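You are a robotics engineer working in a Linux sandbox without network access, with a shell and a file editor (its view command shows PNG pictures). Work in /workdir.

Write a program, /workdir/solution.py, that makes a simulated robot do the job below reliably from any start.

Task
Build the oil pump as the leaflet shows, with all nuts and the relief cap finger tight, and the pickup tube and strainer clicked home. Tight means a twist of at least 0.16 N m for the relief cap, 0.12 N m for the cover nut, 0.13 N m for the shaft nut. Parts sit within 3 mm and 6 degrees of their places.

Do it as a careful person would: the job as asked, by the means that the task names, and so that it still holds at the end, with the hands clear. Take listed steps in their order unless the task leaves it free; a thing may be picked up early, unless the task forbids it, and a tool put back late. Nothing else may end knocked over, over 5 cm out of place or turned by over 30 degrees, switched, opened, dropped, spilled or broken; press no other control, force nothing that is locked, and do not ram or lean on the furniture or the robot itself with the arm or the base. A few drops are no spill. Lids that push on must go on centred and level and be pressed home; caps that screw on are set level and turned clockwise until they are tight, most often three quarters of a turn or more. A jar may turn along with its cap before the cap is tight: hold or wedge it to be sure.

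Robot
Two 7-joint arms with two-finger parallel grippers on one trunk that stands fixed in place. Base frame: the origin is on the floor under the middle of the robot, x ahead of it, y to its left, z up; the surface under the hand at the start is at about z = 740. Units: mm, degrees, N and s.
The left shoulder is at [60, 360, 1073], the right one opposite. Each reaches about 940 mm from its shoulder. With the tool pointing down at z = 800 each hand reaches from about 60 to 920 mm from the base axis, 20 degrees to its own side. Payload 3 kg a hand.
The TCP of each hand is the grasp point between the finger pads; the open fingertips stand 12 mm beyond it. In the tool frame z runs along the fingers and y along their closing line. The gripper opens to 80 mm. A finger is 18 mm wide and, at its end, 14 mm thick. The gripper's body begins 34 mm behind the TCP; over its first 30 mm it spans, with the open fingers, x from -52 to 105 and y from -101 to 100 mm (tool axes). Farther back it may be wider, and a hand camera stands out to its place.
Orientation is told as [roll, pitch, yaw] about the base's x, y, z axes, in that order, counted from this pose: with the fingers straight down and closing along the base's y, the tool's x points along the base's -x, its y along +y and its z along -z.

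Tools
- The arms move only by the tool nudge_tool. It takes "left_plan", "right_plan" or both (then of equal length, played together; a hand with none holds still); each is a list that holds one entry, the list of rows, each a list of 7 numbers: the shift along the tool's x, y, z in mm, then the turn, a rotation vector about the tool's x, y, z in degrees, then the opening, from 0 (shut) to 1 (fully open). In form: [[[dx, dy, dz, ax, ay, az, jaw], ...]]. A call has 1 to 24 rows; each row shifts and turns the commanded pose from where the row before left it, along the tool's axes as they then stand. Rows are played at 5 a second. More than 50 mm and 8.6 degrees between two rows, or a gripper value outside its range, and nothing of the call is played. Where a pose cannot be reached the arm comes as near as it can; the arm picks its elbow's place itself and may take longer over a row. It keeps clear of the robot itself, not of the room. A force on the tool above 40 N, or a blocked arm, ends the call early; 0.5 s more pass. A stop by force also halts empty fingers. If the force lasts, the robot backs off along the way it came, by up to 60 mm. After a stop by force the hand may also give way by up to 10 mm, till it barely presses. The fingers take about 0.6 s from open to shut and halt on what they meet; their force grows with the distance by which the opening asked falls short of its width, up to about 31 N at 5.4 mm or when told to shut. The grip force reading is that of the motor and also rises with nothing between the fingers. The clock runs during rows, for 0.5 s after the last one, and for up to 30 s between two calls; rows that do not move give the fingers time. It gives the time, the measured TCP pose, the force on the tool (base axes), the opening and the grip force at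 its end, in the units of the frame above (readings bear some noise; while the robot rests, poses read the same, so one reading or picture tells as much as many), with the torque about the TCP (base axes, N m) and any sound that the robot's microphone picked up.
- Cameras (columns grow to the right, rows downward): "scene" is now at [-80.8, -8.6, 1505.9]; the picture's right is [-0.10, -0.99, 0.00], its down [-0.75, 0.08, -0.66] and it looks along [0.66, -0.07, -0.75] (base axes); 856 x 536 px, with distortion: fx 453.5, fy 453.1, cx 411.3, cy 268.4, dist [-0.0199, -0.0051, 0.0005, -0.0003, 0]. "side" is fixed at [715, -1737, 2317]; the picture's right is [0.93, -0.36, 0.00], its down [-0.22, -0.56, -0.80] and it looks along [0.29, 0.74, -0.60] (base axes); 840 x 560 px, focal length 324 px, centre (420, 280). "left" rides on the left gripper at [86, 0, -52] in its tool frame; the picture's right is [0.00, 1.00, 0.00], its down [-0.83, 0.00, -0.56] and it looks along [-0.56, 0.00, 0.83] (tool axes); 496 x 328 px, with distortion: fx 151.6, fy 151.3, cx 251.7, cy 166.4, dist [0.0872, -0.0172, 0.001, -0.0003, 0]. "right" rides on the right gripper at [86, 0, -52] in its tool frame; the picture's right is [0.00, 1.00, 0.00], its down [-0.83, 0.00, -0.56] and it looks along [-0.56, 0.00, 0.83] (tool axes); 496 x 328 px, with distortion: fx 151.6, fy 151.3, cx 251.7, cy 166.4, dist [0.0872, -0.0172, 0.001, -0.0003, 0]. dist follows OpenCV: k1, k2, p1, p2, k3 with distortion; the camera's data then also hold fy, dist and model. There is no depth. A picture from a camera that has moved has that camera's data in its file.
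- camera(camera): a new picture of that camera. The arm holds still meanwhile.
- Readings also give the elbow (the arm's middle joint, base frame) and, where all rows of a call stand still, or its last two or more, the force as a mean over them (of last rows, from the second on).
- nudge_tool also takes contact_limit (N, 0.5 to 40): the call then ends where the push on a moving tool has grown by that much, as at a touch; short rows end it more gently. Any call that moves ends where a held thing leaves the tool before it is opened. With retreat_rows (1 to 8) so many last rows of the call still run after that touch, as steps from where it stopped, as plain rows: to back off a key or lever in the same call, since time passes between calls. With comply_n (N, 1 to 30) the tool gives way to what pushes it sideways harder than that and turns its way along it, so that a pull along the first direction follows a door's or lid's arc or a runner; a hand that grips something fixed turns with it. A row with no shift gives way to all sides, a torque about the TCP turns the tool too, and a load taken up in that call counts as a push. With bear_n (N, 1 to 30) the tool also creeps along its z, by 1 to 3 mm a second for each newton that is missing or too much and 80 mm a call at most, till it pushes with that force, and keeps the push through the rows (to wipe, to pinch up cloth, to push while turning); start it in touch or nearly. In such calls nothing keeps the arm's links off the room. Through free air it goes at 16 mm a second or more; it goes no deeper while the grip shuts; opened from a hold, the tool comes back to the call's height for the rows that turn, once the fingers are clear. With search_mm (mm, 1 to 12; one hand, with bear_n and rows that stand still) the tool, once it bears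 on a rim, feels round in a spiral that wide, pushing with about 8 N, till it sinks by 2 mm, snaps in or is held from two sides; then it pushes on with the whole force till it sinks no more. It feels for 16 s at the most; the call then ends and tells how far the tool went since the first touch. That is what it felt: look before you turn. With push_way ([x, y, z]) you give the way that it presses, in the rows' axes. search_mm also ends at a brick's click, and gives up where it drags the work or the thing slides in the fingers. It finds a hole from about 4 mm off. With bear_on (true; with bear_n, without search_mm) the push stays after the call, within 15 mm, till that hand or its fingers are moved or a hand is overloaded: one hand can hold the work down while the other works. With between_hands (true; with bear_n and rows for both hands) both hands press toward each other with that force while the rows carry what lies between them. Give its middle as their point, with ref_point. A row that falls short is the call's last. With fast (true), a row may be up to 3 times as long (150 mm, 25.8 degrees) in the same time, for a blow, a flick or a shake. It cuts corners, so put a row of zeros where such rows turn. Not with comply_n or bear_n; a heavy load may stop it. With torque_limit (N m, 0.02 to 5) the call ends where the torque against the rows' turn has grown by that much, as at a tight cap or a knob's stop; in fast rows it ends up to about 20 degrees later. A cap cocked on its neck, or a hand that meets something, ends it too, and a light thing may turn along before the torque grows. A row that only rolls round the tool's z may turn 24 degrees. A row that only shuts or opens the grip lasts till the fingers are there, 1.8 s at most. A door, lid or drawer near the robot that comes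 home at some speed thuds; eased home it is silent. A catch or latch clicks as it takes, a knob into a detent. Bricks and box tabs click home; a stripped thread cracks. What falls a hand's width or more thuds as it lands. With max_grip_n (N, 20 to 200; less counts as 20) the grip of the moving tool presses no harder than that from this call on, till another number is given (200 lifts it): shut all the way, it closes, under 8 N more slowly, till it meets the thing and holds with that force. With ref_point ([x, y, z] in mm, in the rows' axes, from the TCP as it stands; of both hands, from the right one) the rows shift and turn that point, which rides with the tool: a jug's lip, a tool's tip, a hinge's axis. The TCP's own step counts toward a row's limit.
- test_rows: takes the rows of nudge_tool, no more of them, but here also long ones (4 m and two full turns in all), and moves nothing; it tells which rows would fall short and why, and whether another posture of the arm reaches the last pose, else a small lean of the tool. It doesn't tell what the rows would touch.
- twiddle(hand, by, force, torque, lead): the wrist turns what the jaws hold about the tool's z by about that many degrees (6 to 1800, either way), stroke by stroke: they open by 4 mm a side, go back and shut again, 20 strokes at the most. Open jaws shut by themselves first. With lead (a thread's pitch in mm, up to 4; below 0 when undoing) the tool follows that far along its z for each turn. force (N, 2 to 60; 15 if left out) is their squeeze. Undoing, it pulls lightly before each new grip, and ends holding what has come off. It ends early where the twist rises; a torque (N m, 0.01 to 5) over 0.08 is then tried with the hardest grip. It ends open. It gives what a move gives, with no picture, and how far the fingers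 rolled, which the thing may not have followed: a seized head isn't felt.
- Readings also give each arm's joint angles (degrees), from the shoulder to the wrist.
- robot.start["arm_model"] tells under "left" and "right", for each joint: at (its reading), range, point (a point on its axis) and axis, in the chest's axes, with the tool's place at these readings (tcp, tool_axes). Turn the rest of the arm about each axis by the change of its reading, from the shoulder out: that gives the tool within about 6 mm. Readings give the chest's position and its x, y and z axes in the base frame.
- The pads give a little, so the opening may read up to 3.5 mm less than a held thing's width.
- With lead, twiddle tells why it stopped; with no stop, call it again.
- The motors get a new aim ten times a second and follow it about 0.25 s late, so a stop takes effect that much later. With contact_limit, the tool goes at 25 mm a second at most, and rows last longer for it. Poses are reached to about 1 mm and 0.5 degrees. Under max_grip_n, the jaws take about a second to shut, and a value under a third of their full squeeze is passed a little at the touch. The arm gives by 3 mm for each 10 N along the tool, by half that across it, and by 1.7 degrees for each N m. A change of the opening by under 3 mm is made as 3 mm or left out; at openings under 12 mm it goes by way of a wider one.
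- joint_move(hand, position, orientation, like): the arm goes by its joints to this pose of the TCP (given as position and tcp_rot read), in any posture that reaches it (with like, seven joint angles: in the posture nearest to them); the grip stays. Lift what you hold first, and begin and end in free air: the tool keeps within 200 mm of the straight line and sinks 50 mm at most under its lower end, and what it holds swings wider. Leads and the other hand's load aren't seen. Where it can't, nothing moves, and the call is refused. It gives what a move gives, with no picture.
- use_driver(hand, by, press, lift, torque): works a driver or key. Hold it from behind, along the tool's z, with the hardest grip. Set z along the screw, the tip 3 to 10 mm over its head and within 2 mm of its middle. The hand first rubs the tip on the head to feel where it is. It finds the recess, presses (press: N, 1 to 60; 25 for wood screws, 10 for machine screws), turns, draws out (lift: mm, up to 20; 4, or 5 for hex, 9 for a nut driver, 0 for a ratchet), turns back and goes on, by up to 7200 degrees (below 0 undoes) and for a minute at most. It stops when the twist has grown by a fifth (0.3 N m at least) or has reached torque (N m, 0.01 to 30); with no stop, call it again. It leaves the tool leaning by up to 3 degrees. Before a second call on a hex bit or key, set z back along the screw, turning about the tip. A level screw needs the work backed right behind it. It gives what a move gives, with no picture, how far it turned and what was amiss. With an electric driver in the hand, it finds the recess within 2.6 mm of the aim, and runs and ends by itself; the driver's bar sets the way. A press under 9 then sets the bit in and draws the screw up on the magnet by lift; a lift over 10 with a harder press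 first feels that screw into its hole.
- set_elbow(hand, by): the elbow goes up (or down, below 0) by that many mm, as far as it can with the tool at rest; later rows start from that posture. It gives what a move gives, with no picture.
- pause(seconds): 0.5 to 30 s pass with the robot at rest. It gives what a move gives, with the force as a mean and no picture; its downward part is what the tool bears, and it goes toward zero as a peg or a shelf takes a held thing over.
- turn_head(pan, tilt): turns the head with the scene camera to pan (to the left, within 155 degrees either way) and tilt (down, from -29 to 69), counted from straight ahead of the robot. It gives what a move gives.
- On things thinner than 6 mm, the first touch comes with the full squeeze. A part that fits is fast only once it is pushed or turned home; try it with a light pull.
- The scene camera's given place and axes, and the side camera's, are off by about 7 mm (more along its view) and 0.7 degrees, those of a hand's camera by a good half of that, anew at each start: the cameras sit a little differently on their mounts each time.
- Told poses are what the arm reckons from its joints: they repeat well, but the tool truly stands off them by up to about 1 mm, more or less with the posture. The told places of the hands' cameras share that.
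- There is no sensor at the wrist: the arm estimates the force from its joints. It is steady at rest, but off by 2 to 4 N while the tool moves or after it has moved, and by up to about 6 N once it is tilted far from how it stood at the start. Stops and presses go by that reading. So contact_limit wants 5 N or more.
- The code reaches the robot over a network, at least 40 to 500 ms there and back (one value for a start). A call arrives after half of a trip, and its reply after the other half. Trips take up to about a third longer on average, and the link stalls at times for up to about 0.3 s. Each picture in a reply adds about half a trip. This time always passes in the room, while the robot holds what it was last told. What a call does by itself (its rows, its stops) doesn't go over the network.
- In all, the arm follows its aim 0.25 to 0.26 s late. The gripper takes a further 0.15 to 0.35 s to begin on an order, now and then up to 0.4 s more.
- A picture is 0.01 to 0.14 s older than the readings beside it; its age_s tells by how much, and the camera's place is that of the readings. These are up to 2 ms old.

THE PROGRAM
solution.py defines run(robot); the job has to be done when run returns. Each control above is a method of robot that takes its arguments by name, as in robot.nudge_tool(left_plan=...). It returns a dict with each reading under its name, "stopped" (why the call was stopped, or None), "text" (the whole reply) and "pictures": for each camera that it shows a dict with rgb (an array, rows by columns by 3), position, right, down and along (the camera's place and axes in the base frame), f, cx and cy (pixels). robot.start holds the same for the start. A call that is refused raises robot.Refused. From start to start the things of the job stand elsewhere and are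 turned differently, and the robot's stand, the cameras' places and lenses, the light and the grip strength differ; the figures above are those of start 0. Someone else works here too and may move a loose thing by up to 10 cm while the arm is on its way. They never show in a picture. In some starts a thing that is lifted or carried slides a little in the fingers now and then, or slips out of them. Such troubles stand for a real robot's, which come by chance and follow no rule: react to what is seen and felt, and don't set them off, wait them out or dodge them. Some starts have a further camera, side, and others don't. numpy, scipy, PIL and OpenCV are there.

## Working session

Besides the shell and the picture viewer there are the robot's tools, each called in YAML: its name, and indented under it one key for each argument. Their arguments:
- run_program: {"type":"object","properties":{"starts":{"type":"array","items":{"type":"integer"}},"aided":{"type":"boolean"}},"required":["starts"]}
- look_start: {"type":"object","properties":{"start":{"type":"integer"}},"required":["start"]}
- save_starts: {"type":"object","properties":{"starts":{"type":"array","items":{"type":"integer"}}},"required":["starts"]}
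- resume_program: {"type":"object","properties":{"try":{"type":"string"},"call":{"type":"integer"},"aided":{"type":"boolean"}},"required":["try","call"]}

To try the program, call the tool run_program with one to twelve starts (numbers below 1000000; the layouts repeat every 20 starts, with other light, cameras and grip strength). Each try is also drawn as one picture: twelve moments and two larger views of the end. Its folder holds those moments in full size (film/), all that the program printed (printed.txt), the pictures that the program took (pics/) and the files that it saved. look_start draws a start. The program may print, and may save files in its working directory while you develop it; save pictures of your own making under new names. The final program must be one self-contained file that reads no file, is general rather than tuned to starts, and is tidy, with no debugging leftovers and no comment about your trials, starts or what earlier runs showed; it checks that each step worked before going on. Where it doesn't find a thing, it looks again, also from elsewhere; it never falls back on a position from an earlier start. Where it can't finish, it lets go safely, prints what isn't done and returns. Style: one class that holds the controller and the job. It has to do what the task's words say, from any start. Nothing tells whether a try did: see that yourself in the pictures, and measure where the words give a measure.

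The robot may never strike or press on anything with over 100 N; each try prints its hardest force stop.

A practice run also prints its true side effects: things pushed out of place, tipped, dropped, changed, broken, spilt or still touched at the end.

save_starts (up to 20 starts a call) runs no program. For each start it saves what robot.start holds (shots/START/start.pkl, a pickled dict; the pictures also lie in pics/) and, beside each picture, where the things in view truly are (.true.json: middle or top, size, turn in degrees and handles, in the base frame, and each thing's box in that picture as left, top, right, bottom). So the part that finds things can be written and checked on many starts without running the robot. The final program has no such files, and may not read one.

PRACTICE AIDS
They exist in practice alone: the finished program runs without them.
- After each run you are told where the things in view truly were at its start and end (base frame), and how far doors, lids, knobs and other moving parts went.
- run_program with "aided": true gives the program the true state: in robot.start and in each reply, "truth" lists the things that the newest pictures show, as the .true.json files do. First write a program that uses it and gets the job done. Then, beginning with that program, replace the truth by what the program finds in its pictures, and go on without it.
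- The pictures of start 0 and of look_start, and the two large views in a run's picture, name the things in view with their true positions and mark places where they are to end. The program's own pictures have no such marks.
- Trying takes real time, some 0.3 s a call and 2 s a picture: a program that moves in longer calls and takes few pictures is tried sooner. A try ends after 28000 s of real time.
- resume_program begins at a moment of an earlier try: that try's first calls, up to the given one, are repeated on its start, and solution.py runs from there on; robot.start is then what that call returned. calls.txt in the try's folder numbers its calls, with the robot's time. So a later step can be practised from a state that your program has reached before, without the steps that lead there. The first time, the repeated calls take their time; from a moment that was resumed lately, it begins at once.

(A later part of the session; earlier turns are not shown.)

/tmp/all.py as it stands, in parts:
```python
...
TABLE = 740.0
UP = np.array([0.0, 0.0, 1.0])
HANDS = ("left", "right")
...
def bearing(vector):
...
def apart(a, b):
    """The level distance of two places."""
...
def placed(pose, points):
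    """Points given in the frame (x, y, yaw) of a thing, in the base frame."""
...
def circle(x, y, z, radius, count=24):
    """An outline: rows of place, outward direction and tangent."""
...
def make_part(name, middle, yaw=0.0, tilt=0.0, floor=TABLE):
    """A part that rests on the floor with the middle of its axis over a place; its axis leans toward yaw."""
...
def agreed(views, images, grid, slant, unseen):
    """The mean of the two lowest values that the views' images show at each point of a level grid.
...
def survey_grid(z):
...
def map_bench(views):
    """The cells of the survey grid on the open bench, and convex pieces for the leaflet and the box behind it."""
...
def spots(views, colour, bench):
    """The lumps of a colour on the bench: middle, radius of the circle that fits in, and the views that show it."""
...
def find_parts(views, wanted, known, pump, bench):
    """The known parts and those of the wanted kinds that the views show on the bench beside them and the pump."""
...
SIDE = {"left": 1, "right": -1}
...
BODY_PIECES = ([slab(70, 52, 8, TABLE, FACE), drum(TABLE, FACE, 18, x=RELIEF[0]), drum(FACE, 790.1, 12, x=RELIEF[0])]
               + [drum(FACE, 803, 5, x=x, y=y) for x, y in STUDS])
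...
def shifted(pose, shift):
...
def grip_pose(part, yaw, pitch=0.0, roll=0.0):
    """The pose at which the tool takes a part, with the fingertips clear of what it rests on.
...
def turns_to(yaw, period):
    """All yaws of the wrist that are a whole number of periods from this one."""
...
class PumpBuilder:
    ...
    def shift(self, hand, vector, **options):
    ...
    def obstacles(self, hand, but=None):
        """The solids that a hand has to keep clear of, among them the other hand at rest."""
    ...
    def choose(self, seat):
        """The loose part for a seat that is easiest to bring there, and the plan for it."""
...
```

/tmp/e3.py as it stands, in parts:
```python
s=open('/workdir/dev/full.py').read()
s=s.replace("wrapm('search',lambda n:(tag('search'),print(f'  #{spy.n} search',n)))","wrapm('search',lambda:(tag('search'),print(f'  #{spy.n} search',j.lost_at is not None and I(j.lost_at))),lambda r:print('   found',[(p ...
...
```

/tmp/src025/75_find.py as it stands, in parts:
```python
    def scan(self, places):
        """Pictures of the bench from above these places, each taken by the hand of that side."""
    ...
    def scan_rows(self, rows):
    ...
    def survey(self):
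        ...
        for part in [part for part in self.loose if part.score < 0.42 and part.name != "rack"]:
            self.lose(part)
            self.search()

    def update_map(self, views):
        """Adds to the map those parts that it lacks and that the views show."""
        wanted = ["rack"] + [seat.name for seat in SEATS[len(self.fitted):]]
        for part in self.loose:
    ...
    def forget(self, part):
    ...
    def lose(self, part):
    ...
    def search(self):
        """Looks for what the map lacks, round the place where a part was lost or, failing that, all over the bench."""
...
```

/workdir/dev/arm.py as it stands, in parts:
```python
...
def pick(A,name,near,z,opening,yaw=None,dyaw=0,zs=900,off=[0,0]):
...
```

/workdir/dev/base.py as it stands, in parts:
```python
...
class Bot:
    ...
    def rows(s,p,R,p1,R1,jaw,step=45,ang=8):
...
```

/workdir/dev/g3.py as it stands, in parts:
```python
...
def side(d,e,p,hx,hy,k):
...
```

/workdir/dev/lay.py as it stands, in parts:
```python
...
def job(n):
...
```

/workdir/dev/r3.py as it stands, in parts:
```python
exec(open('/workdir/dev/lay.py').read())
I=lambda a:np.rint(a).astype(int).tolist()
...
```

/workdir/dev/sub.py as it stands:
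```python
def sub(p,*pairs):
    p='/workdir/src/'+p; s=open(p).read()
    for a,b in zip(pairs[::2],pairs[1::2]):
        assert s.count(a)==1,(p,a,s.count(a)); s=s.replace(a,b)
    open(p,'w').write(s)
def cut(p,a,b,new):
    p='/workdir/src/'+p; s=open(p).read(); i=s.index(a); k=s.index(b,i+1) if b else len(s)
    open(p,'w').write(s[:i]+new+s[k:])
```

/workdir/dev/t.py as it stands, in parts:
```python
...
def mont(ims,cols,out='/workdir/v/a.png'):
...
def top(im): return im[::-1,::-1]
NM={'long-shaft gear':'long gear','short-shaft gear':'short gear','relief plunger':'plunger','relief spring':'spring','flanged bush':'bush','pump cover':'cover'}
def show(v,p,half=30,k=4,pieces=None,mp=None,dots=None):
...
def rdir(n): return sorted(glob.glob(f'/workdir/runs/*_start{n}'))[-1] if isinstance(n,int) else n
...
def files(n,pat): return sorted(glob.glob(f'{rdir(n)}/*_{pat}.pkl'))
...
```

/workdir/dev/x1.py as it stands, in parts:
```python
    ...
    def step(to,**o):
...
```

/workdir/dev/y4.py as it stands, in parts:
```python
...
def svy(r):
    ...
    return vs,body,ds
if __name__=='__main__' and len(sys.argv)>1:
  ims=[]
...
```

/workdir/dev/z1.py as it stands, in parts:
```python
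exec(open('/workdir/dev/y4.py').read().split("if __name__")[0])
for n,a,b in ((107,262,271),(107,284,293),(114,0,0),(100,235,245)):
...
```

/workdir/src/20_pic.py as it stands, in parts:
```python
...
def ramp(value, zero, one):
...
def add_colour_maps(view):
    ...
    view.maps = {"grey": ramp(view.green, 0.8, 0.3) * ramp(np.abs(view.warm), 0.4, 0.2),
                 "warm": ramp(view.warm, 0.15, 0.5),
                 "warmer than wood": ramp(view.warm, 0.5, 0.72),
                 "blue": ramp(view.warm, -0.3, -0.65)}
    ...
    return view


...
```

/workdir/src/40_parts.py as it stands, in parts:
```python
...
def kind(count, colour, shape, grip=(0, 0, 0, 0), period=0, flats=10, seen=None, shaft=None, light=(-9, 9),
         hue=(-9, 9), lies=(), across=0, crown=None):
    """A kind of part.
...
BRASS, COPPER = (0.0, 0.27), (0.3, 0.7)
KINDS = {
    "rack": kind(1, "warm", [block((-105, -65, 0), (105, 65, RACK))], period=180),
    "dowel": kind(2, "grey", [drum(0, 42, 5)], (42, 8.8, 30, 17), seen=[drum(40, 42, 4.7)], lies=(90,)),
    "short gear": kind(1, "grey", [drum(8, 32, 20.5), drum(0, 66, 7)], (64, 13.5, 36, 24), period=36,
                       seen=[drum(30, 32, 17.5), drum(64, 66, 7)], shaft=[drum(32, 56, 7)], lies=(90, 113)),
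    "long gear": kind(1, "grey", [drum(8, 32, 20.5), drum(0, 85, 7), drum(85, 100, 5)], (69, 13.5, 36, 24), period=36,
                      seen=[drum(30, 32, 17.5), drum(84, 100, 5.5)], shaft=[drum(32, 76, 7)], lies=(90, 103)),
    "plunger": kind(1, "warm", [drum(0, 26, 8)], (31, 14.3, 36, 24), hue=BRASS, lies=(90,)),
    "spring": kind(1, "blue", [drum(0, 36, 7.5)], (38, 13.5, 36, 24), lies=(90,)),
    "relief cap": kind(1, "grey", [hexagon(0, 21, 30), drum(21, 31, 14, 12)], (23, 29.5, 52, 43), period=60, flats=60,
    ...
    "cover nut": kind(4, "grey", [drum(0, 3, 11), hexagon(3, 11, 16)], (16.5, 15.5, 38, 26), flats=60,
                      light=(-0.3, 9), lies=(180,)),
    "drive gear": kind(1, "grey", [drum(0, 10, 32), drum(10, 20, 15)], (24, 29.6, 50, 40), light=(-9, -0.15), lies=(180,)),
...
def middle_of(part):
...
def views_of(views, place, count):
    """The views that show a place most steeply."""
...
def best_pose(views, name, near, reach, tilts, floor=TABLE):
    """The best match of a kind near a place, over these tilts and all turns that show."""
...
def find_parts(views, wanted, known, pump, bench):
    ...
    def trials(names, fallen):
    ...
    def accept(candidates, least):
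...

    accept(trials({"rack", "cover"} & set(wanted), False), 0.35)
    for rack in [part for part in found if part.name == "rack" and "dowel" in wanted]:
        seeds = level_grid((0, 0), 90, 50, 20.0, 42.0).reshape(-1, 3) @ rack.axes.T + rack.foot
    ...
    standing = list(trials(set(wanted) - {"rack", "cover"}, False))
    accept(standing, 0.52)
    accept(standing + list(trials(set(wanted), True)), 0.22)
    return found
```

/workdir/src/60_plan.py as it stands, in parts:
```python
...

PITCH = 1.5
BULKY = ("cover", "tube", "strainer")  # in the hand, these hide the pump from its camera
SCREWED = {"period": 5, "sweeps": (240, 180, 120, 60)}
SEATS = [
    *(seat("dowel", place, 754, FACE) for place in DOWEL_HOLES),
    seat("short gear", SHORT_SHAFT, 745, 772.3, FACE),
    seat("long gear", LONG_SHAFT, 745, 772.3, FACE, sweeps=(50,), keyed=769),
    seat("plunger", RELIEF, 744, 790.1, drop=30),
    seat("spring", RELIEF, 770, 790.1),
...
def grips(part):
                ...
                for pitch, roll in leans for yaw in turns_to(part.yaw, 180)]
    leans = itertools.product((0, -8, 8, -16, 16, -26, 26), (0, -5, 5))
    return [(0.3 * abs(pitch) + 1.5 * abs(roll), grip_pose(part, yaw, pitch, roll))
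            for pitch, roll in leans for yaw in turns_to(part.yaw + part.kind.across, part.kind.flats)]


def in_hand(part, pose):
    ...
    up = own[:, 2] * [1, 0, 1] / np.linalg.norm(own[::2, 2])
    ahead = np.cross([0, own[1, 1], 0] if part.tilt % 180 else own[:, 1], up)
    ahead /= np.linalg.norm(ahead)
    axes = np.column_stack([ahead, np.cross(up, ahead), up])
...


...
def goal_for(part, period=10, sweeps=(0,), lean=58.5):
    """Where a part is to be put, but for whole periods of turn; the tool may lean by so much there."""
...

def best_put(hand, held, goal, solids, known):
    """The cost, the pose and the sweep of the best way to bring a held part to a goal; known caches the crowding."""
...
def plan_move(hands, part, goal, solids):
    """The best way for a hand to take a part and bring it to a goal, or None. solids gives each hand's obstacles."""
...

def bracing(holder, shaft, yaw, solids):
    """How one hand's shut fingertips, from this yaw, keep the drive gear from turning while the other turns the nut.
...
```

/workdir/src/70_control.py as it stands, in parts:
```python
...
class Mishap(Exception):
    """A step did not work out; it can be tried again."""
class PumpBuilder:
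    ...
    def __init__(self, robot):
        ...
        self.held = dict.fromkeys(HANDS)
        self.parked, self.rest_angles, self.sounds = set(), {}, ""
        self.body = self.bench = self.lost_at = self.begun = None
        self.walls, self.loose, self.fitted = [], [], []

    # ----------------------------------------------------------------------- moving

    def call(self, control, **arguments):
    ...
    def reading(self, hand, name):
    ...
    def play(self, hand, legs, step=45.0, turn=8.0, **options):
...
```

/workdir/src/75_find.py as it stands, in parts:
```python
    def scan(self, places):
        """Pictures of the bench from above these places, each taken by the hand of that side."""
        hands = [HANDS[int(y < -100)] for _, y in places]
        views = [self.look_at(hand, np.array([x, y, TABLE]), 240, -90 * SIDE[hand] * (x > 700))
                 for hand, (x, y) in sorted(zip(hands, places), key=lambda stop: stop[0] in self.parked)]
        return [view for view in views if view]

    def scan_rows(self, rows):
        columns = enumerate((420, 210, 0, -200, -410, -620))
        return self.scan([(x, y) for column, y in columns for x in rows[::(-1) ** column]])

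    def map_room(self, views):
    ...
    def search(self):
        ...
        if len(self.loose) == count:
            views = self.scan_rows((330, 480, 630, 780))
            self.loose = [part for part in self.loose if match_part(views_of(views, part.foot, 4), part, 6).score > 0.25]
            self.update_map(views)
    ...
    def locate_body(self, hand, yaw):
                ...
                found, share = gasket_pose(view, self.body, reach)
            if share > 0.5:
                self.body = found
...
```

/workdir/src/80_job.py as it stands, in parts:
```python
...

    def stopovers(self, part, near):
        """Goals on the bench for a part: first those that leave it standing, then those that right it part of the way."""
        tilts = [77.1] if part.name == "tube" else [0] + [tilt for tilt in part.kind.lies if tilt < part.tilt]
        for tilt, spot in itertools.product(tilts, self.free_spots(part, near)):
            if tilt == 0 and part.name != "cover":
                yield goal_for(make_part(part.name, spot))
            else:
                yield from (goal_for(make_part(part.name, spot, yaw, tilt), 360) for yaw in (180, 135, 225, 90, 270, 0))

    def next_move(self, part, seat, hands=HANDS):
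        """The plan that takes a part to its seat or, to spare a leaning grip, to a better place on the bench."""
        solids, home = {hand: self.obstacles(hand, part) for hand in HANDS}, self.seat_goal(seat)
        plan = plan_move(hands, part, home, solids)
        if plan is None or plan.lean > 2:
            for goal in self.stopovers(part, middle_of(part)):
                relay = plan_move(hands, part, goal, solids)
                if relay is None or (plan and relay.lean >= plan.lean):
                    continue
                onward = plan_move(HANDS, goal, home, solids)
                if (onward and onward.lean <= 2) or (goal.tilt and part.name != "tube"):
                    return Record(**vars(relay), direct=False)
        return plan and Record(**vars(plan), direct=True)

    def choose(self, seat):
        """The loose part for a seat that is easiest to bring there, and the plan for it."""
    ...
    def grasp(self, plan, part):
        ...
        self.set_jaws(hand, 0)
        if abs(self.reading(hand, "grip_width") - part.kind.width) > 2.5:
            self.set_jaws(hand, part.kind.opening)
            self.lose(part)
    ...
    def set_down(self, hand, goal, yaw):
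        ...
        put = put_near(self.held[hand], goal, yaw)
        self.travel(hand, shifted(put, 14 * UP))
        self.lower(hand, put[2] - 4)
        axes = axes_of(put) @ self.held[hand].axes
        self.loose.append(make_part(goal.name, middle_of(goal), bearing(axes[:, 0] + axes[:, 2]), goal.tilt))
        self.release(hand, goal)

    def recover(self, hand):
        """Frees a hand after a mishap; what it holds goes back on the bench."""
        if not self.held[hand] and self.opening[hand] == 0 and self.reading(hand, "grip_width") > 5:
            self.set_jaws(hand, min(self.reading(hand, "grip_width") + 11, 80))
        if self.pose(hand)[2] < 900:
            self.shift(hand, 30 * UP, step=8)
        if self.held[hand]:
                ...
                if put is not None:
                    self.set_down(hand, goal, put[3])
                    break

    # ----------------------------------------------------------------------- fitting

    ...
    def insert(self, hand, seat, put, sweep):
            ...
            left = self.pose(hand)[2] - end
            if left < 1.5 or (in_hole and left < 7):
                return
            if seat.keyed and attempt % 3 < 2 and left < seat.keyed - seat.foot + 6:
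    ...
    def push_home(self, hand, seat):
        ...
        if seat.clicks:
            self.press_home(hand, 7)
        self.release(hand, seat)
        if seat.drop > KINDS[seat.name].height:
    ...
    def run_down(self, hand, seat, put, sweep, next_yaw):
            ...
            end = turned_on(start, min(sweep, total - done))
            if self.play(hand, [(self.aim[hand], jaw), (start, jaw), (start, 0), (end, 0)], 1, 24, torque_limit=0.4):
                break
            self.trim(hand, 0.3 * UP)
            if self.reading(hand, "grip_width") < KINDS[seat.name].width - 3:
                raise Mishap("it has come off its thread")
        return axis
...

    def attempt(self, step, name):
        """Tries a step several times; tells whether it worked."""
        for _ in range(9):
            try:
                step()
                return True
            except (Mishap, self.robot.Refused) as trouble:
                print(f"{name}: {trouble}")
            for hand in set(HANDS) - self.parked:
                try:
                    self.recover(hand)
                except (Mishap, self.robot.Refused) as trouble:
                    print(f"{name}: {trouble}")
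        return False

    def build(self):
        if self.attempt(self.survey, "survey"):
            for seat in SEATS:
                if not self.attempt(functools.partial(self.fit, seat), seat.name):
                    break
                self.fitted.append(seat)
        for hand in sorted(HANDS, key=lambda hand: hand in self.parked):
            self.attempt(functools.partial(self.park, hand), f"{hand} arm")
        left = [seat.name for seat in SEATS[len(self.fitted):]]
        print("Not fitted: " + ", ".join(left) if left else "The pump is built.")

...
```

```bash
cd /workdir; rm -rf /tmp/src027; cp -r src /tmp/src027; cat > /tmp/e.py <<'EOF'
exec(open('/workdir/dev/sub.py').read())
sub('20_pic.py','''                 "warm": ramp(view.warm, 0.15, 0.5),
''','''                 "wood": ramp(view.warm, 0.02, 0.2),
                 "warm": ramp(view.warm, 0.15, 0.5),
''')
sub('40_parts.py','"rack": kind(1, "warm",','"rack": kind(1, "wood",',
'''light=(-0.3, 9), lies=(180,)),''','''light=(-0.3, 9), lies=(110, 180)),''',
'''hue=BRASS,
                      lies=(180,)),''','''hue=BRASS,
                      lies=(110, 180)),''',
'''    accept(standing, 0.52)
''','''    accept(map(reconsidered, standing), 0.52)
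''',
'''    accept(trials({"rack", "cover"} & set(wanted), False), 0.35)
''','''    def reconsidered(part):
        if not (part.kind.lies and 0.52 < part.score < 0.7):
            return part
        middle = middle_of(part)
        fallen = best_pose(views_of(views, middle, 4), part.name, middle, 12, part.kind.lies, part.floor)
        return fallen if fallen.score > part.score + 0.12 else part

    accept(trials({"rack", "cover"} & set(wanted), False), 0.35)
''')
sub('60_plan.py','''    leans = itertools.product((0, -8, 8, -16, 16, -26, 26), (0, -5, 5))
    return [(0.3 * abs(pitch) + 1.5 * abs(roll), grip_pose(part, yaw, pitch, roll))
            for pitch, roll in leans for yaw in turns_to(part.yaw + part.kind.across, part.kind.flats)]
''','''    yaws = turns_to(part.yaw + part.kind.across, part.kind.flats)
    if part.tilt:
        return [((pitch / 40) ** 2, grip_pose(part, yaw, pitch)) for pitch in range(-29, 56, 6) for yaw in yaws]
    leans = itertools.product((0, -8, 8, -16, 16, -26, 26), (0, -5, 5))
    return [(0.3 * abs(pitch) + 1.5 * abs(roll), grip_pose(part, yaw, pitch, roll)) for pitch, roll in leans for yaw in yaws]
''',
'''    ahead = np.cross([0, own[1, 1], 0] if part.tilt % 180 else own[:, 1], up)
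''','''    ahead = np.cross(np.cross(up, UP) if part.tilt else own[:, 1], up)
''')
sub('75_find.py','''    def scan(self, places):
        """Pictures of the bench from above these places, each taken by the hand of that side."""
        hands = [HANDS[int(y < -100)] for _, y in places]
        views = [self.look_at(hand, np.array([x, y, TABLE]), 240, -90 * SIDE[hand] * (x > 700))
''','''    def scan(self, places, turn=0):
        """Pictures of the bench from above these places, each taken by the hand of that side, turned inward by turn."""
        hands = [HANDS[int(y < -100)] for _, y in places]
        views = [self.look_at(hand, np.array([x, y, TABLE]), 240, -SIDE[hand] * (90 if x > 700 else turn), opening=0)
''',
'''    def scan_rows(self, rows):
        columns = enumerate((420, 210, 0, -200, -410, -620))
        return self.scan([(x, y) for column, y in columns for x in rows[::(-1) ** column]])
''','''    def scan_rows(self, rows, shift=0, turn=0):
        columns = enumerate((420, 210, 0, -200, -410, -620))
        return self.scan([(x, y + shift) for column, y in columns for x in rows[::(-1) ** column]], turn)
''',
'''            views = self.scan_rows((330, 480, 630, 780))
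''','''            views = self.scan_rows(*next(self.patterns))
''',
'''            if share > 0.5:''','''            if share > (0.3 if "tube" in names else 0.5):''')
sub('70_control.py','''        self.walls, self.loose, self.fitted = [], [], []
''','''        self.walls, self.loose, self.fitted = [], [], []
        self.patterns = itertools.cycle([((320, 480, 630, 780), 90, 70), ((280, 430, 580, 730), -90, 0),
                                         ((360, 520, 680, 830), 0, 130)])
''')
sub('80_job.py','''        """Goals on the bench for a part: first those that leave it standing, then those that right it part of the way."""
        tilts = [77.1] if part.name == "tube" else [0] + [tilt for tilt in part.kind.lies if tilt < part.tilt]
''','''        """Goals on the bench for a part: first those that right it, or tip it over if it is upside down."""
        best = TIPPING if part.tilt == 180 else part.kind.lies[0] if part.name == "tube" else 0
        tilts = [best] + [tilt for tilt in part.kind.lies if best < tilt <= part.tilt]
''',
'''                onward = plan_move(HANDS, goal, home, solids)
                if (onward and onward.lean <= 2) or (goal.tilt and part.name != "tube"):
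                    return Record(**vars(relay), direct=False)
''','''                if goal.tilt and (part.name != "tube" or part.tilt == 180):
                    return Record(**vars(relay), direct=False)
                onward = plan_move(HANDS, goal, home, solids)
                if onward and onward.lean <= 2:
                    return Record(**vars(relay), direct=False)
''',
'''        if abs(self.reading(hand, "grip_width") - part.kind.width) > 2.5:
''','''        if not -2.5 < self.reading(hand, "grip_width") - part.kind.width < (8 if part.tilt else 2.5):
''',
'''        self.travel(hand, shifted(put, 14 * UP))
''','''        self.travel(hand, shifted(put, 22 * UP))
''',
'''        self.release(hand, goal)

''','''        self.release(hand, goal)
        if goal.tilt == TIPPING:
            self.lose(self.loose[-1])

''',
'''                    self.set_down(hand, goal, put[3])
                    break
''','''                    self.set_down(hand, goal, put[3])
                    return
            raise Mishap("there is no room to set it down")
''',
'''            if left < 1.5 or (in_hole and left < 7):
''','''            if left < (1.5 if seat.thread else 3.5) or (in_hole and left < (13 if seat.clicks else 7)):
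''',
'''            self.press_home(hand, 7)
''','''            self.press_home(hand, 9)
''',
'''            if self.play(hand, [(self.aim[hand], jaw), (start, jaw), (start, 0), (end, 0)], 1, 24, torque_limit=0.4):
                break
            self.trim(hand, 0.3 * UP)
            if self.reading(hand, "grip_width") < KINDS[seat.name].width - 3:
''','''            self.play(hand, [(self.aim[hand], jaw), (start, jaw), (start, 0), (end, 0)], 1, 24, torque_limit=0.6)
            self.trim(hand, 0.3 * UP)
            if self.reading(hand, "grip_width") < KINDS[seat.name].width - 3:
''')
cut('80_job.py','    def attempt(self','\n\ndef run','''    def attempt(self, step, name):
        """Tries a step several times, with both hands freed after each mishap; tells whether it worked."""
        for _ in range(9):
            try:
                for hand in set(HANDS) - self.parked if self.troubled else ():
                    self.recover(hand)
                self.troubled = False
                step()
                return True
            except (Mishap, self.robot.Refused) as trouble:
                self.troubled = True
                print(f"{name}: {trouble}")
        return False

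    def build(self):
        if self.attempt(self.survey, "survey"):
            for seat in SEATS:
                if not self.attempt(functools.partial(self.fit, seat), seat.name):
                    break
                self.fitted.append(seat)
        for hand in sorted(HANDS, key=lambda hand: hand in self.parked):
            self.attempt(functools.partial(self.park, hand), f"{hand} arm")
        left = [seat.name for seat in SEATS[len(self.fitted):]]
        print("Not fitted: " + ", ".join(left) if left else "The pump is built.")
''')
sub('70_control.py','''self.parked, self.rest_angles, self.sounds = set(), {}, ""''','''self.parked, self.rest_angles, self.sounds, self.troubled = set(), {}, "", False''')
sub('60_plan.py','''PITCH = 1.5
''','''PITCH = 1.5
TIPPING = 110  # let go at this tilt, a part that stood upside down settles on its side
''')
EOF
python /tmp/e.py; ./mk.sh; cat dev/lay.py; ls dev
```

```text
exec(open('/workdir/dev/t.py').read())
LAY={**pickle.load(open('/workdir/dev/lay0.pkl','rb')),**pickle.load(open('/workdir/dev/lay1.pkl','rb'))}
def job(n):
    L=LAY[n]; j=PumpBuilder(Record(start=pickle.load(open(glob.glob('/workdir/runs/020_start20/start.pkl')[0],'rb')))); j.body=L['body']; j.bench=L['bench']; j.loose=[unslim(p) for p in L['loose']]
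    j.walls=[solid(L['walls'][0],3)]+[solid(b,15) for b in L['walls'][1:]]
    T=truths(n+20)
    for nm in('short gear','long gear'):
        t=[t for t in T if NM.get(t['name'])==nm][0]
        if t['tilt']<5: j.loose=[p for p in j.loose if p.name!=nm]+[make_part(nm,t['centre'],t['yaw'])]
    return j
arm.py
base.py
c1.py
c2.py
cal.pkl
cal0.pkl
e1.py
e10.py
e11.py
e12.py
e13.py
e14.py
e15.py
e16.py
e2.py
e3.py
e4.py
e5.py
e6.py
e7.py
e8.py
e9.py
fit.py
found.pkl
full.py
g1.pkl
g1.py
g2.py
g3.py
g4.py
hook.py
kin.py
lay.py
lay0.pkl
lay1.pkl
lg.sh
mont.py
p1.py
p10.py
p2.py
p3.py
p4.py
p5.py
p6.py
p7.py
p8.py
p9.py
q1.py
q2.py
q3.py
q4.py
q5.py
q6.py
q7.py
q8.py
r1.py
r2.py
r3.py
r4.py
r5.py
s1.py
s2.py
s3.py
s4.py
s5.py
s6.py
sub.py
t.py
t1.py
t2.py
trk.py
x1.py
y1.py
y2.py
y3.py
y4.py
y5.py
y6.py
z1.py
z2.py
```

```bash
cd /workdir; cat > dev/z3.py <<'EOF'
exec(open('/workdir/dev/y4.py').read().split("if __name__")[0])
runs=sorted(sum([glob.glob(f'/workdir/runs/{p}_start*') for p in sys.argv[2:]],[]))
for r in runs[int(sys.argv[1])::2]:
    try: vs,body,ds=svy(r)
    except Exception as e: print(r[-12:],'skip',repr(e)[:50]); continue
    t0=time.time(); bench,walls=map_bench(vs)
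    f=find_parts(vs,['rack']+[s.name for s in SEATS],[],[placed(body,p) for p in BODY_PIECES],bench)
    T=[t for d in ds[:len(files(r,'survey'))] for t in d['truth'] or []]
    bad=[]
    for p in f:
        c=[t for t in T if p.name in NM.get(t['name'],t['name'])]
        if c and min(apart(t['centre'],middle_of(p)) for t in c)>5: bad.append((p.name,round(min(apart(t['centre'],middle_of(p)) for t in c))))
    print(r[-12:],len(vs),len(f),round(time.time()-t0),'low',[(p.name,p.tilt,round(p.score,2)) for p in f if p.score<.55 or (p.tilt and p.name!='tube')],'rack',[round(p.score,2) for p in f if p.name=='rack'],'BAD' if bad else '',bad or '',flush=True)
EOF
(python dev/z3.py 0 024 025 027 > /tmp/a0 2>&1 & python dev/z3.py 1 024 025 027 > /tmp/a1 2>&1; wait); cat /tmp/a0 /tmp/a1
```

```text
/024_start60 26 19 44 low [] rack [0.73]  
/024_start64 26 19 42 low [] rack [0.66]  
/025_start61 26 19 67 low [('short gear', 113, 0.67)] rack [0.71]  
/025_start71 26 19 31 low [('dowel', 0, 0.54), ('short gear', 0, 0.53), ('tube', 77.1, 0.45)] rack [0.72]  
027_start100 26 19 40 low [('long gear', 0, 0.53)] rack [0.76]  
027_start104 26 19 44 low [('dowel', 0, 0.47)] rack [0.77]  
027_start108 26 19 37 low [('cover nut', 0, 0.53)] rack [0.7]  
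027_start110 26 18 47 low [('short gear', 0, 0.4)] rack [0.66]  
/024_start63 skip IndexError('list index out of range')
/024_start67 26 19 46 low [('short gear', 0, 0.53), ('tube', 77.1, 0.4)] rack [0.76]  
/025_start66 26 19 40 low [] rack [0.74]  
/025_start83 26 19 44 low [('tube', 77.1, 0.54)] rack [0.7]  
027_start102 23 19 70 low [('long gear', 0, 0.49)] rack [0.68]  
027_start107 26 19 43 low [('short gear', 0, 0.53), ('tube', 77.1, 0.38)] rack [0.71]  
027_start109 26 19 34 low [] rack [0.81]  
027_start114 26 19 38 low [] rack [0.76]  
```

```bash
cd /workdir; head -8 runs/027_start110/printed.txt; head -5 runs/027_start102/printed.txt; cat > dev/z4.py <<'EOF'
exec(open('/workdir/dev/y4.py').read().split("if __name__")[0])
r=rdir(int(sys.argv[1])); vs,body,ds=svy(r); bench,walls=map_bench(vs)
f=find_parts(vs,['rack']+[s.name for s in SEATS],[],[placed(body,p) for p in BODY_PIECES],bench)
for p in f: print(p.name,middle_of(p).round(),p.tilt,round(p.score,2),p.floor)
T={}
for d in ds[:len(files(r,'survey'))]:
    for t in d['truth'] or []: T[t['name'],tuple(np.rint(np.array(t['centre'])/6))]=t
print([(t['name'],t['centre']) for t in T.values() if not any(apart(t['centre'],middle_of(p))<6 for p in f)])
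g=survey_grid(TABLE+10); im=np.dstack([agreed(vs,[v.maps['warm'] for v in vs],g,55,0),agreed(vs,[v.maps['grey'] for v in vs],g,55,0),bench*.4])
im=np.ascontiguousarray((im*255).astype(np.uint8))
for p in f:
    m=middle_of(p); cv2.circle(im,(int((m[1]+800)/2),int((m[0]-180)/2)),3,(255,255,255),-1)
mont([cv2.resize(top(im),None,fx=1.6,fy=1.6)],1)
EOF
python dev/z4.py 110
```

```text
survey t142 n19 []
  #216 proud cover 2.2
  #651 set down tube 77.1
strainer: the pump's body was not found
  #694 recover right
strainer: the pump's body was not found
  #702 recover right
strainer: the pump's body was not found
survey t150 n17 []
  #82 hover doubt dowel
  #86 hover doubt dowel
  #90 SLID dowel tool [-0.1, 0.7, -4.7] tilt 0
  #101 hover doubt dowel
rack [634. 162. 747.] 0 0.66 740.0
cover [ 636. -495.  752.] 0 0.6 740.0
tube [882. 164. 759.] 77.1 0.67 740.0
cover nut [ 452. -256.  746.] 0 0.83 740.0
shaft nut [ 789. -366.  746.] 0 0.82 740.0
cover nut [ 684. -258.  746.] 0 0.81 740.0
plunger [778. 224. 753.] 0 0.8 740.0
bush [456. 210. 752.] 0 0.8 740.0
bush [498. -45. 752.] 0 0.75 740.0
drive gear [ 649. -362.  750.] 0 0.72 740.0
cover nut [ 563. -402.  746.] 0 0.72 740.0
strainer [ 589. -241.  746.] 0 0.72 740.0
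cover nut [ 521. -176.  746.] 0 0.65 740.0
dowel [603. 191. 765.] 0 0.59 744.0
relief cap [ 477. -116.  756.] 0 0.58 740.0
dowel [609. 240. 765.] 0 0.57 744.0
long gear [469. 266. 790.] 0 0.56 740.0
short gear [552. -53. 773.] 0 0.4 740.0
[('oil pump body', [707.0, -81.0, 772.0]), ('relief spring', [461.0, -1.0, 758.0])]
```

View /workdir/v/a.png

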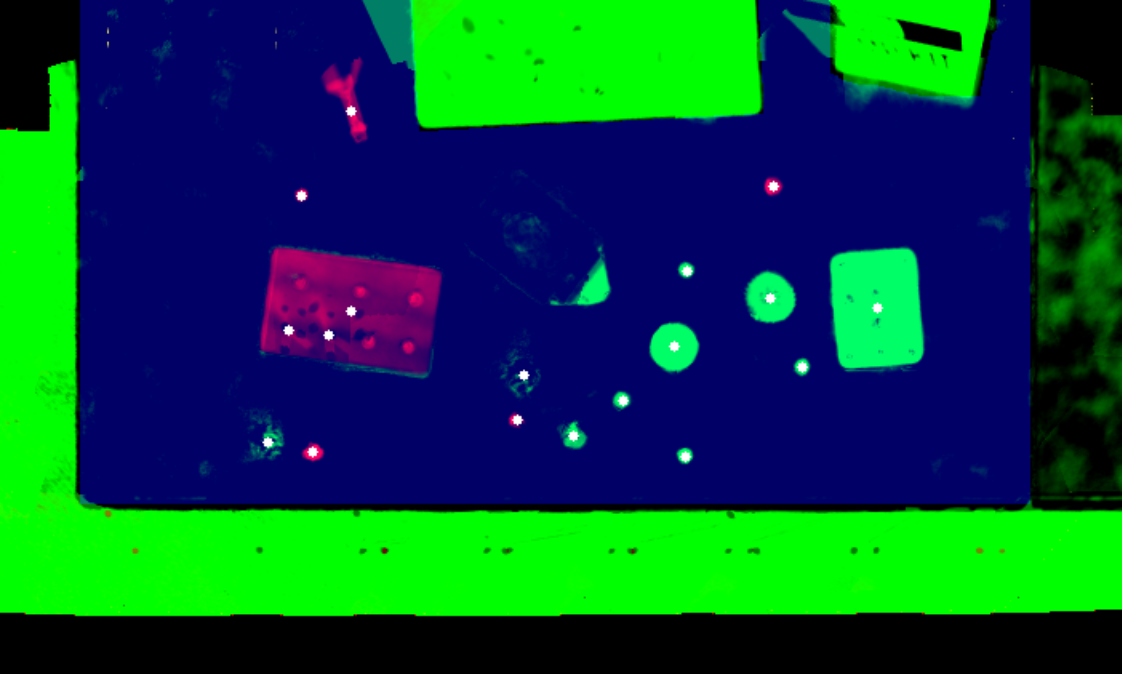

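```bash
cd /workdir; cat > dev/z5.py <<'EOF'
exec(open('/workdir/dev/y4.py').read().split("if __name__")[0])
r=rdir(110); vs,body,ds=svy(r); bench,walls=map_bench(vs)
for s in spots(vs,'blue',bench):
    p=best_pose(s.views,'spring',s.place,12,[0]); print(s.place,s.radius,p.score)
print([ (p['name'],round(p['score'],2)) for p in ds[len(files(r,'survey'))]['loose']])
c=np.array([461,-1,758.]); vv=views_of(vs,c,4); p=make_part('spring',c)
print(best_pose(vv,'spring',c,12,[0]).score)
mont([show(v,c,25,4) for v in vv]+[show(v,c,25,4,mp=v.maps['blue']) for v in vv],4)
EOF
python dev/z5.py
```

```text
[ 399. -684.  785.] 2.5597386 0.08907337330950156
[ 858.   -684.15  785.  ] 2.56366 0.04406076080963815
[1000.8 -418.8  760. ] 16.310152 0.05059795093981075
[('cover', 0.59), ('rack', 0.47), ('tube', 0.67), ('shaft nut', 0.84), ('cover nut', 0.83), ('cover nut', 0.82), ('plunger', 0.8), ('bush', 0.8), ('spring', 0.79), ('cover nut', 0.74), ('bush', 0.73), ('cover nut', 0.72), ('drive gear', 0.72), ('strainer', 0.71), ('relief cap', 0.6), ('dowel', 0.59), ('dowel', 0.57), ('long gear', 0.56), ('short gear', 0.46)]
0.8061169091981016
```

View /workdir/v/a.png

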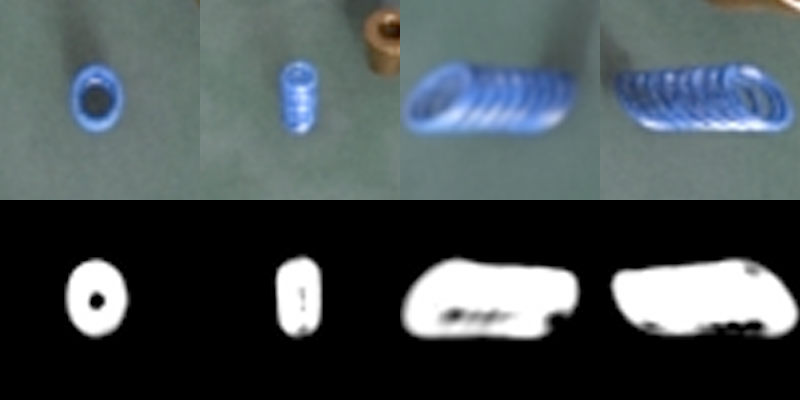

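```bash
cd /workdir; cat > /tmp/e.py <<'EOF'
exec(open('/workdir/dev/sub.py').read())
sub('75_find.py','''            self.lose(part)
            self.search()

''','''            self.lose(part)
            self.search()
        if len(self.loose) < len(SEATS) + 1:
            self.search()

''')
EOF
python /tmp/e.py; cat > dev/z6.py <<'EOF'
exec(open('/workdir/dev/lay.py').read())
I=lambda a:np.rint(a).astype(int).tolist()
rng=np.random.default_rng(int(sys.argv[1]))
for n,name,tilt in [(7,'bush',180),(14,'relief cap',180),(3,'cover nut',180),(5,'tube',180),(2,'shaft nut',180),(9,'relief cap',90),(4,'bush',80),(8,'long gear',103),(10,'short gear',113),(12,'plunger',90),(13,'spring',90),(15,'dowel',90)][int(sys.argv[1])::2]:
    j=job(n); o=[]; t0=time.time(); j.search=lambda:None
    k=[s.name for s in SEATS].index(name); s=SEATS[k]
    for q in SEATS[:k]:
        j.forget([p for p in j.loose if p.name==q.name][0]); j.fitted.append(q)
    ps=[p for p in j.loose if p.name==name]
    for p in ps: j.forget(p)
    j.loose.append(make_part(name,middle_of(ps[0]) if name!='dowel' else (450,0),rng.uniform(0,360),tilt))
    try:
      for k in range(4):
        part,pl=j.choose(s); j.forget(part)
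        o.append(f'{"" if pl.direct else "RELAY "}{part.tilt}>{pl.goal.tilt} {pl.hand[0]} c{pl.cost:.1f} {I(pl.pick)}->{I(pl.put)} t{time.time()-t0:.0f}')
        if pl.direct: break
        tl=pl.goal.tilt
        if tl==110: tl=KINDS[name].lies[0]
        j.loose.append(make_part(name,middle_of(pl.goal),pl.goal.yaw if pl.goal.period==360 else part.yaw+pl.put[3]-pl.pick[3],tl))
    except Mishap as m: o.append(f'{name.upper()} {m}')
    print(n,name,round(time.time()-t0),'\n   '+'\n   '.join(o),flush=True)
EOF
(python dev/z6.py 0 > /tmp/a0 2>&1 & python dev/z6.py 1 > /tmp/a1 2>&1; wait); cat /tmp/a0 /tmp/a1
```

```text
7 bush 10 
   RELAY 180>110 r c5.3 [364, 17, 756, 29, -29, 0]->[422, 42, 760, 45, 41, 0] t6
   RELAY 80>0.0 r c6.2 [409, 30, 763, 53, -24, -13]->[414, 47, 769, 130, 55, 0] t9
   0.0>0 l c3.6 [420, 40, 770, -78, 0, 0]->[492, -69, 816, -80, 0, 0] t10
3 cover nut 17 
   RELAY 180>110 r c1.8 [496, -277, 756, 157, 43, 0]->[487, -207, 757, 135, -27, 0] t1
   RELAY 110>110 r c3.3 [475, -196, 760, -40, 5, 11]->[474, -200, 760, 0, 5, 0] t6
   RELAY 110>110 r c0.2 [473, -200, 754, 0, -5, 0]->[473, -200, 754, 0, -5, 0] t12
   RELAY 110>110 r c0.2 [473, -200, 754, 0, -5, 0]->[473, -200, 754, 0, -5, 0] t17
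2 shaft nut 19 
   RELAY 180>110 r c2.1 [635, -253, 756, 15, -29, 0]->[480, -210, 758, -90, 41, 0] t1
   RELAY 110>110 r c0.4 [480, -194, 754, 90, -5, 0]->[474, -200, 754, 180, -5, 0] t5
   RELAY 110>110 r c0.1 [473, -200, 754, 0, 0, 0]->[473, -200, 754, 0, 0, 0] t12
   RELAY 110>110 r c0.1 [473, -200, 754, 0, 0, 0]->[473, -200, 754, 0, 0, 0] t19
4 bush 8 
   RELAY 80>80 l c1.5 [767, 0, 758, -174, 20, 0]->[498, 40, 758, 0, 20, 0] t4
   RELAY 80>0.0 l c2.3 [494, 40, 757, -180, 45, 0]->[509, 42, 769, -70, -35, 0] t7
   0.0>0 r c3.6 [510, 40, 770, 80, 0, 0]->[612, -159, 816, 79, 0, 0] t8
10 short gear 6 
   RELAY 113>90 r c1.1 [560, -76, 754, 113, 5, 0]->[455, 70, 765, 0, 28, 0] t4
   RELAY 90>0.0 r c2.7 [450, 70, 763, 180, 45, 0]->[482, 68, 803, 130, -45, 0] t6
   0.0>0 r c0.2 [480, 70, 804, 40, 0, 0]->[711, -76, 809, 42, 0, 0] t6
13 spring 15 
   RELAY 90>90 l c1.7 [751, 133, 755, -31, -10, 0]->[705, 70, 755, -180, -10, 0] t3
   RELAY 90>90 l c1.9 [705, 70, 755, -180, -15, 0]->[705, 70, 755, -180, -15, 0] t7
   RELAY 90>90 l c1.9 [705, 70, 755, -180, -15, 0]->[705, 70, 755, -180, -15, 0] t11
   RELAY 90>90 l c1.9 [705, 70, 755, -180, -15, 0]->[705, 70, 755, -180, -15, 0] t15
14 relief cap 23 
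   RELAY 180>110 r c2.5 [618, -173, 756, -56, 43, 0]->[690, -80, 761, 135, -27, 0] t1
   RELAY 90>90 r c0.4 [687, -77, 761, 135, 5, 0]->[686, -80, 761, 180, 5, 0] t7
   RELAY 90>90 r c0.3 [686, -80, 761, 0, 0, 0]->[686, -80, 761, 0, 0, 0] t15
   RELAY 90>90 r c0.3 [686, -80, 761, 0, 0, 0]->[686, -80, 761, 0, 0, 0] t23
5 tube 1 
   RELAY 180>110 l c2.3 [853, 270, 756, -168, 49, 0]->[456, 190, 773, -180, -21, 0] t1
   77.1>0 r c2.1 [442, 190, 770, 180, 40, 0]->[558, -5, 871, 70, -37, 0] t1
9 relief cap 23 
   RELAY 90>90 l c2.2 [744, 130, 761, -128, 20, 0]->[688, 10, 761, 0, 20, 0] t3
   RELAY 90>90 l c0.4 [686, 10, 761, 0, -10, 0]->[686, 10, 761, 0, -10, 0] t10
   RELAY 90>90 l c0.4 [686, 10, 761, 0, -10, 0]->[686, 10, 761, 0, -10, 0] t17
   RELAY 90>90 l c0.4 [686, 10, 761, 0, -10, 0]->[686, 10, 761, 0, -10, 0] t23
8 long gear 4 
   RELAY 103>0.0 r c5.3 [533, 71, 756, -18, 50, 0]->[566, 39, 807, 10, -53, 0] t3
   0.0>0 r c2.5 [570, 40, 809, 30, 0, 0]->[408, -88, 814, 27, 0, 0] t4
12 plunger 3 
   RELAY 90>0.0 l c6.4 [466, 196, 762, 96, 53, -20]->[420, 264, 770, -90, -35, 0] t2
   0.0>0 r c1.7 [420, 250, 771, 87, 0, 0]->[510, -268, 805, 90, 0, 0] t3
15 dowel 9 
   RELAY 90>90 l c0.6 [434, 8, 755, -28, -10, 0]->[432, -50, 755, 0, -10, 0] t6
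   RELAY 90>0.0 r c8.2 [430, -51, 762, 166, 49, -18]->[436, -58, 781, 30, -40, 0] t8
   0.0>0 r c1.2 [450, -50, 782, 24, 0, 0]->[533, 119, 796, 23, 0, 0] t9
```

```bash
cd /workdir; cat > /tmp/e.py <<'EOF'
exec(open('/workdir/dev/sub.py').read())
cut('80_job.py','    def stopovers(self','    def choose(self','''    def stopovers(self, part, near):
        """Goals on the bench for a part: first those that right it, then those that only give it more room."""
        tilts = [righting(part)] + [tilt for tilt in part.kind.lies if righting(part) < tilt <= part.tilt]
        for tilt, spot in itertools.product(tilts, self.free_spots(part, near)):
            yield from goals_at(part.name, spot, tilt)

    def next_move(self, part, seat, hands=HANDS):
        """The plan that takes a part to its seat or, to spare a leaning grip, to a better place on the bench."""
        solids, home = {hand: self.obstacles(hand, part) for hand in HANDS}, self.seat_goal(seat)
        plan = plan_move(hands, part, home, solids)
        if plan is None or plan.lean > 2:
            for goal in self.stopovers(part, middle_of(part)):
                relay = plan_move(hands, part, goal, solids)
                if relay and (plan is None or relay.lean < plan.lean) and leads_on(goal, home, solids):
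                    return Record(**vars(relay), direct=False)
        return plan and Record(**vars(plan), direct=True)

''')
sub('80_job.py','''        if goal.tilt == TIPPING:
            self.lose(self.loose[-1])
''','''        self.shift(hand, 45 * UP, step=12)
        if goal.tilt not in (0, *goal.kind.lies):
            self.lose(self.loose[-1])
''','self.shift(hand, 30 * UP, step=8)','self.shift(hand, 45 * UP, step=8)')
sub('60_plan.py','''TIPPING = 110  # let go at this tilt, a part that stood upside down settles on its side
''','',
'''def best_put(''','''def righting(part):
    """The tilt at which a fallen part is let go, so that it settles one stage nearer to how it is fitted from."""
    if part.tilt == 180:
        return 108
    if part.name == "tube":
        return part.kind.lies[0]
    return round(bearing([part.kind.height / 2, part.kind.shape[0][0, 0]]) / 2) * (part.tilt > 0 and "gear" not in part.name)


def goals_at(name, spot, tilt):
    """The ways in which a part can be put on a spot of the bench at a tilt."""
    if tilt == 0 and name != "cover":
        return [goal_for(make_part(name, spot))]
    return [goal_for(make_part(name, spot, yaw, tilt), 360) for yaw in (180, 135, 225, 90, 270, 0)]


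def best_put(''',
'''def bracing(''','''def leads_on(goal, home, solids):
    """Whether a part that is put at a goal on the bench can be taken further from there."""
    if goal.tilt not in (0, *goal.kind.lies):
        return True
    if righting(goal) < goal.tilt:
        return any(plan_move(HANDS, goal, step, solids) for step in goals_at(goal.name, middle_of(goal), righting(goal)))
    onward = plan_move(HANDS, goal, home, solids)
    return onward is not None and onward.lean <= 2


def bracing(''')
EOF
python /tmp/e.py; sed -i 's/if tl==110: tl=KINDS\[name\].lies\[0\]/tl=KINDS[name].lies[0] if tl==108 else 0 if tl<45 else tl/' dev/z6.py
(python dev/z6.py 0 > /tmp/a0 2>&1 & python dev/z6.py 1 > /tmp/a1 2>&1; wait); cat /tmp/a0 /tmp/a1
```

```text
7 bush 12 
   RELAY 180>108 l c2.0 [364, 16, 756, -141, 49, 0]->[420, 43, 760, -90, -23, 0] t9
   RELAY 80>19 r c10.0 [418, 26, 768, 98, -8, -24]->[425, 45, 775, 45, 51, 0] t11
   0>0 l c3.6 [420, 40, 770, -75, 0, 0]->[492, -69, 816, -80, 0, 0] t12
3 cover nut 3 
   RELAY 180>108 r c1.9 [496, -277, 756, 157, 43, 0]->[487, -207, 756, 135, -29, 0] t1
   RELAY 110>32 r c6.3 [473, -195, 763, -47, -30, 13]->[487, -207, 761, -45, 48, 0] t2
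   0>0 r c4.8 [480, -200, 756, 75, 0, 0]->[532, -104, 807, 51, 0, 0] t3
2 shaft nut 4 
   RELAY 180>108 r c2.2 [635, -253, 756, 15, -29, 0]->[480, -210, 757, -90, 43, 0] t1
   RELAY 110>34 l c6.8 [479, -192, 762, -90, -20, 12]->[472, -200, 762, -180, 56, 0] t4
   0>0 r c3.3 [480, -200, 756, 180, 0, 0]->[579, -16, 848, 198, 0, 0] t4
4 bush 22 
   RELAY 80>80 l c1.5 [767, 0, 758, -174, 20, 0]->[498, 40, 758, 0, 20, 0] t20
   RELAY 80>19 l c1.3 [495, 40, 758, 0, -30, 0]->[508, 40, 771, 0, 31, 0] t21
   0>0 r c3.6 [510, 40, 770, 80, 0, 0]->[612, -159, 816, 79, 0, 0] t22
10 short gear 7 
   RELAY 113>90 r c1.1 [560, -76, 754, 113, 5, 0]->[455, 70, 765, 0, 28, 0] t4
   RELAY 90>0.0 r c2.7 [450, 70, 763, 180, 45, 0]->[482, 68, 803, 130, -45, 0] t6
   0>0 r c0.2 [480, 70, 804, 40, 0, 0]->[711, -76, 809, 42, 0, 0] t7
13 spring 24 
   RELAY 90>90 l c14.3 [750, 135, 768, -198, 27, 27]->[720, 84, 767, -90, 30, 0] t22
   RELAY 90>11 l c4.5 [720, 89, 756, 90, 45, 0]->[724, 74, 779, -135, -34, 0] t23
   0>0 l c1.0 [720, 70, 778, -35, 0, 0]->[610, -68, 808, -50, 0, 0] t24
14 relief cap 2 
   RELAY 180>108 r c2.7 [618, -173, 756, -56, 43, 0]->[690, -80, 761, 135, -29, 0] t1
   RELAY 90>24 r c3.1 [686, -76, 761, 135, 30, 0]->[691, -81, 768, 135, -36, 0] t2
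   0>0 r c3.7 [690, -80, 763, 135, 0, 0]->[525, -134, 804, 163, 0, 0] t2
5 tube 1 
   RELAY 180>108 l c2.4 [853, 270, 756, -168, 49, 0]->[455, 190, 773, -180, -23, 0] t1
   77.1>0 r c2.1 [442, 190, 770, 180, 40, 0]->[558, -5, 871, 70, -37, 0] t1
9 relief cap 2 
   RELAY 90>24 l c9.5 [745, 133, 771, 39, 27, -27]->[697, 17, 772, -135, -36, 0] t1
   0>0 r c3.8 [690, 10, 763, 105, 0, 0]->[420, -151, 804, 96, 0, 0] t2
8 long gear 4 
   RELAY 103>0.0 r c5.3 [533, 71, 756, -18, 50, 0]->[566, 39, 807, 10, -53, 0] t2
   0>0 r c2.5 [570, 40, 809, 30, 0, 0]->[408, -88, 814, 27, 0, 0] t4
12 plunger 1 
   RELAY 90>16 l c2.8 [467, 195, 756, -68, -30, 0]->[424, 250, 772, 0, 44, 0] t1
   0>0 r c1.7 [420, 250, 771, 90, 0, 0]->[510, -268, 805, 90, 0, 0] t1
15 dowel 3 
   RELAY 90>7 r c7.7 [432, 9, 762, 143, 39, -16]->[460, -60, 783, 135, -43, 0] t2
   0>0 r c1.2 [450, -50, 782, 25, 0, 0]->[533, 119, 796, 23, 0, 0] t3
```

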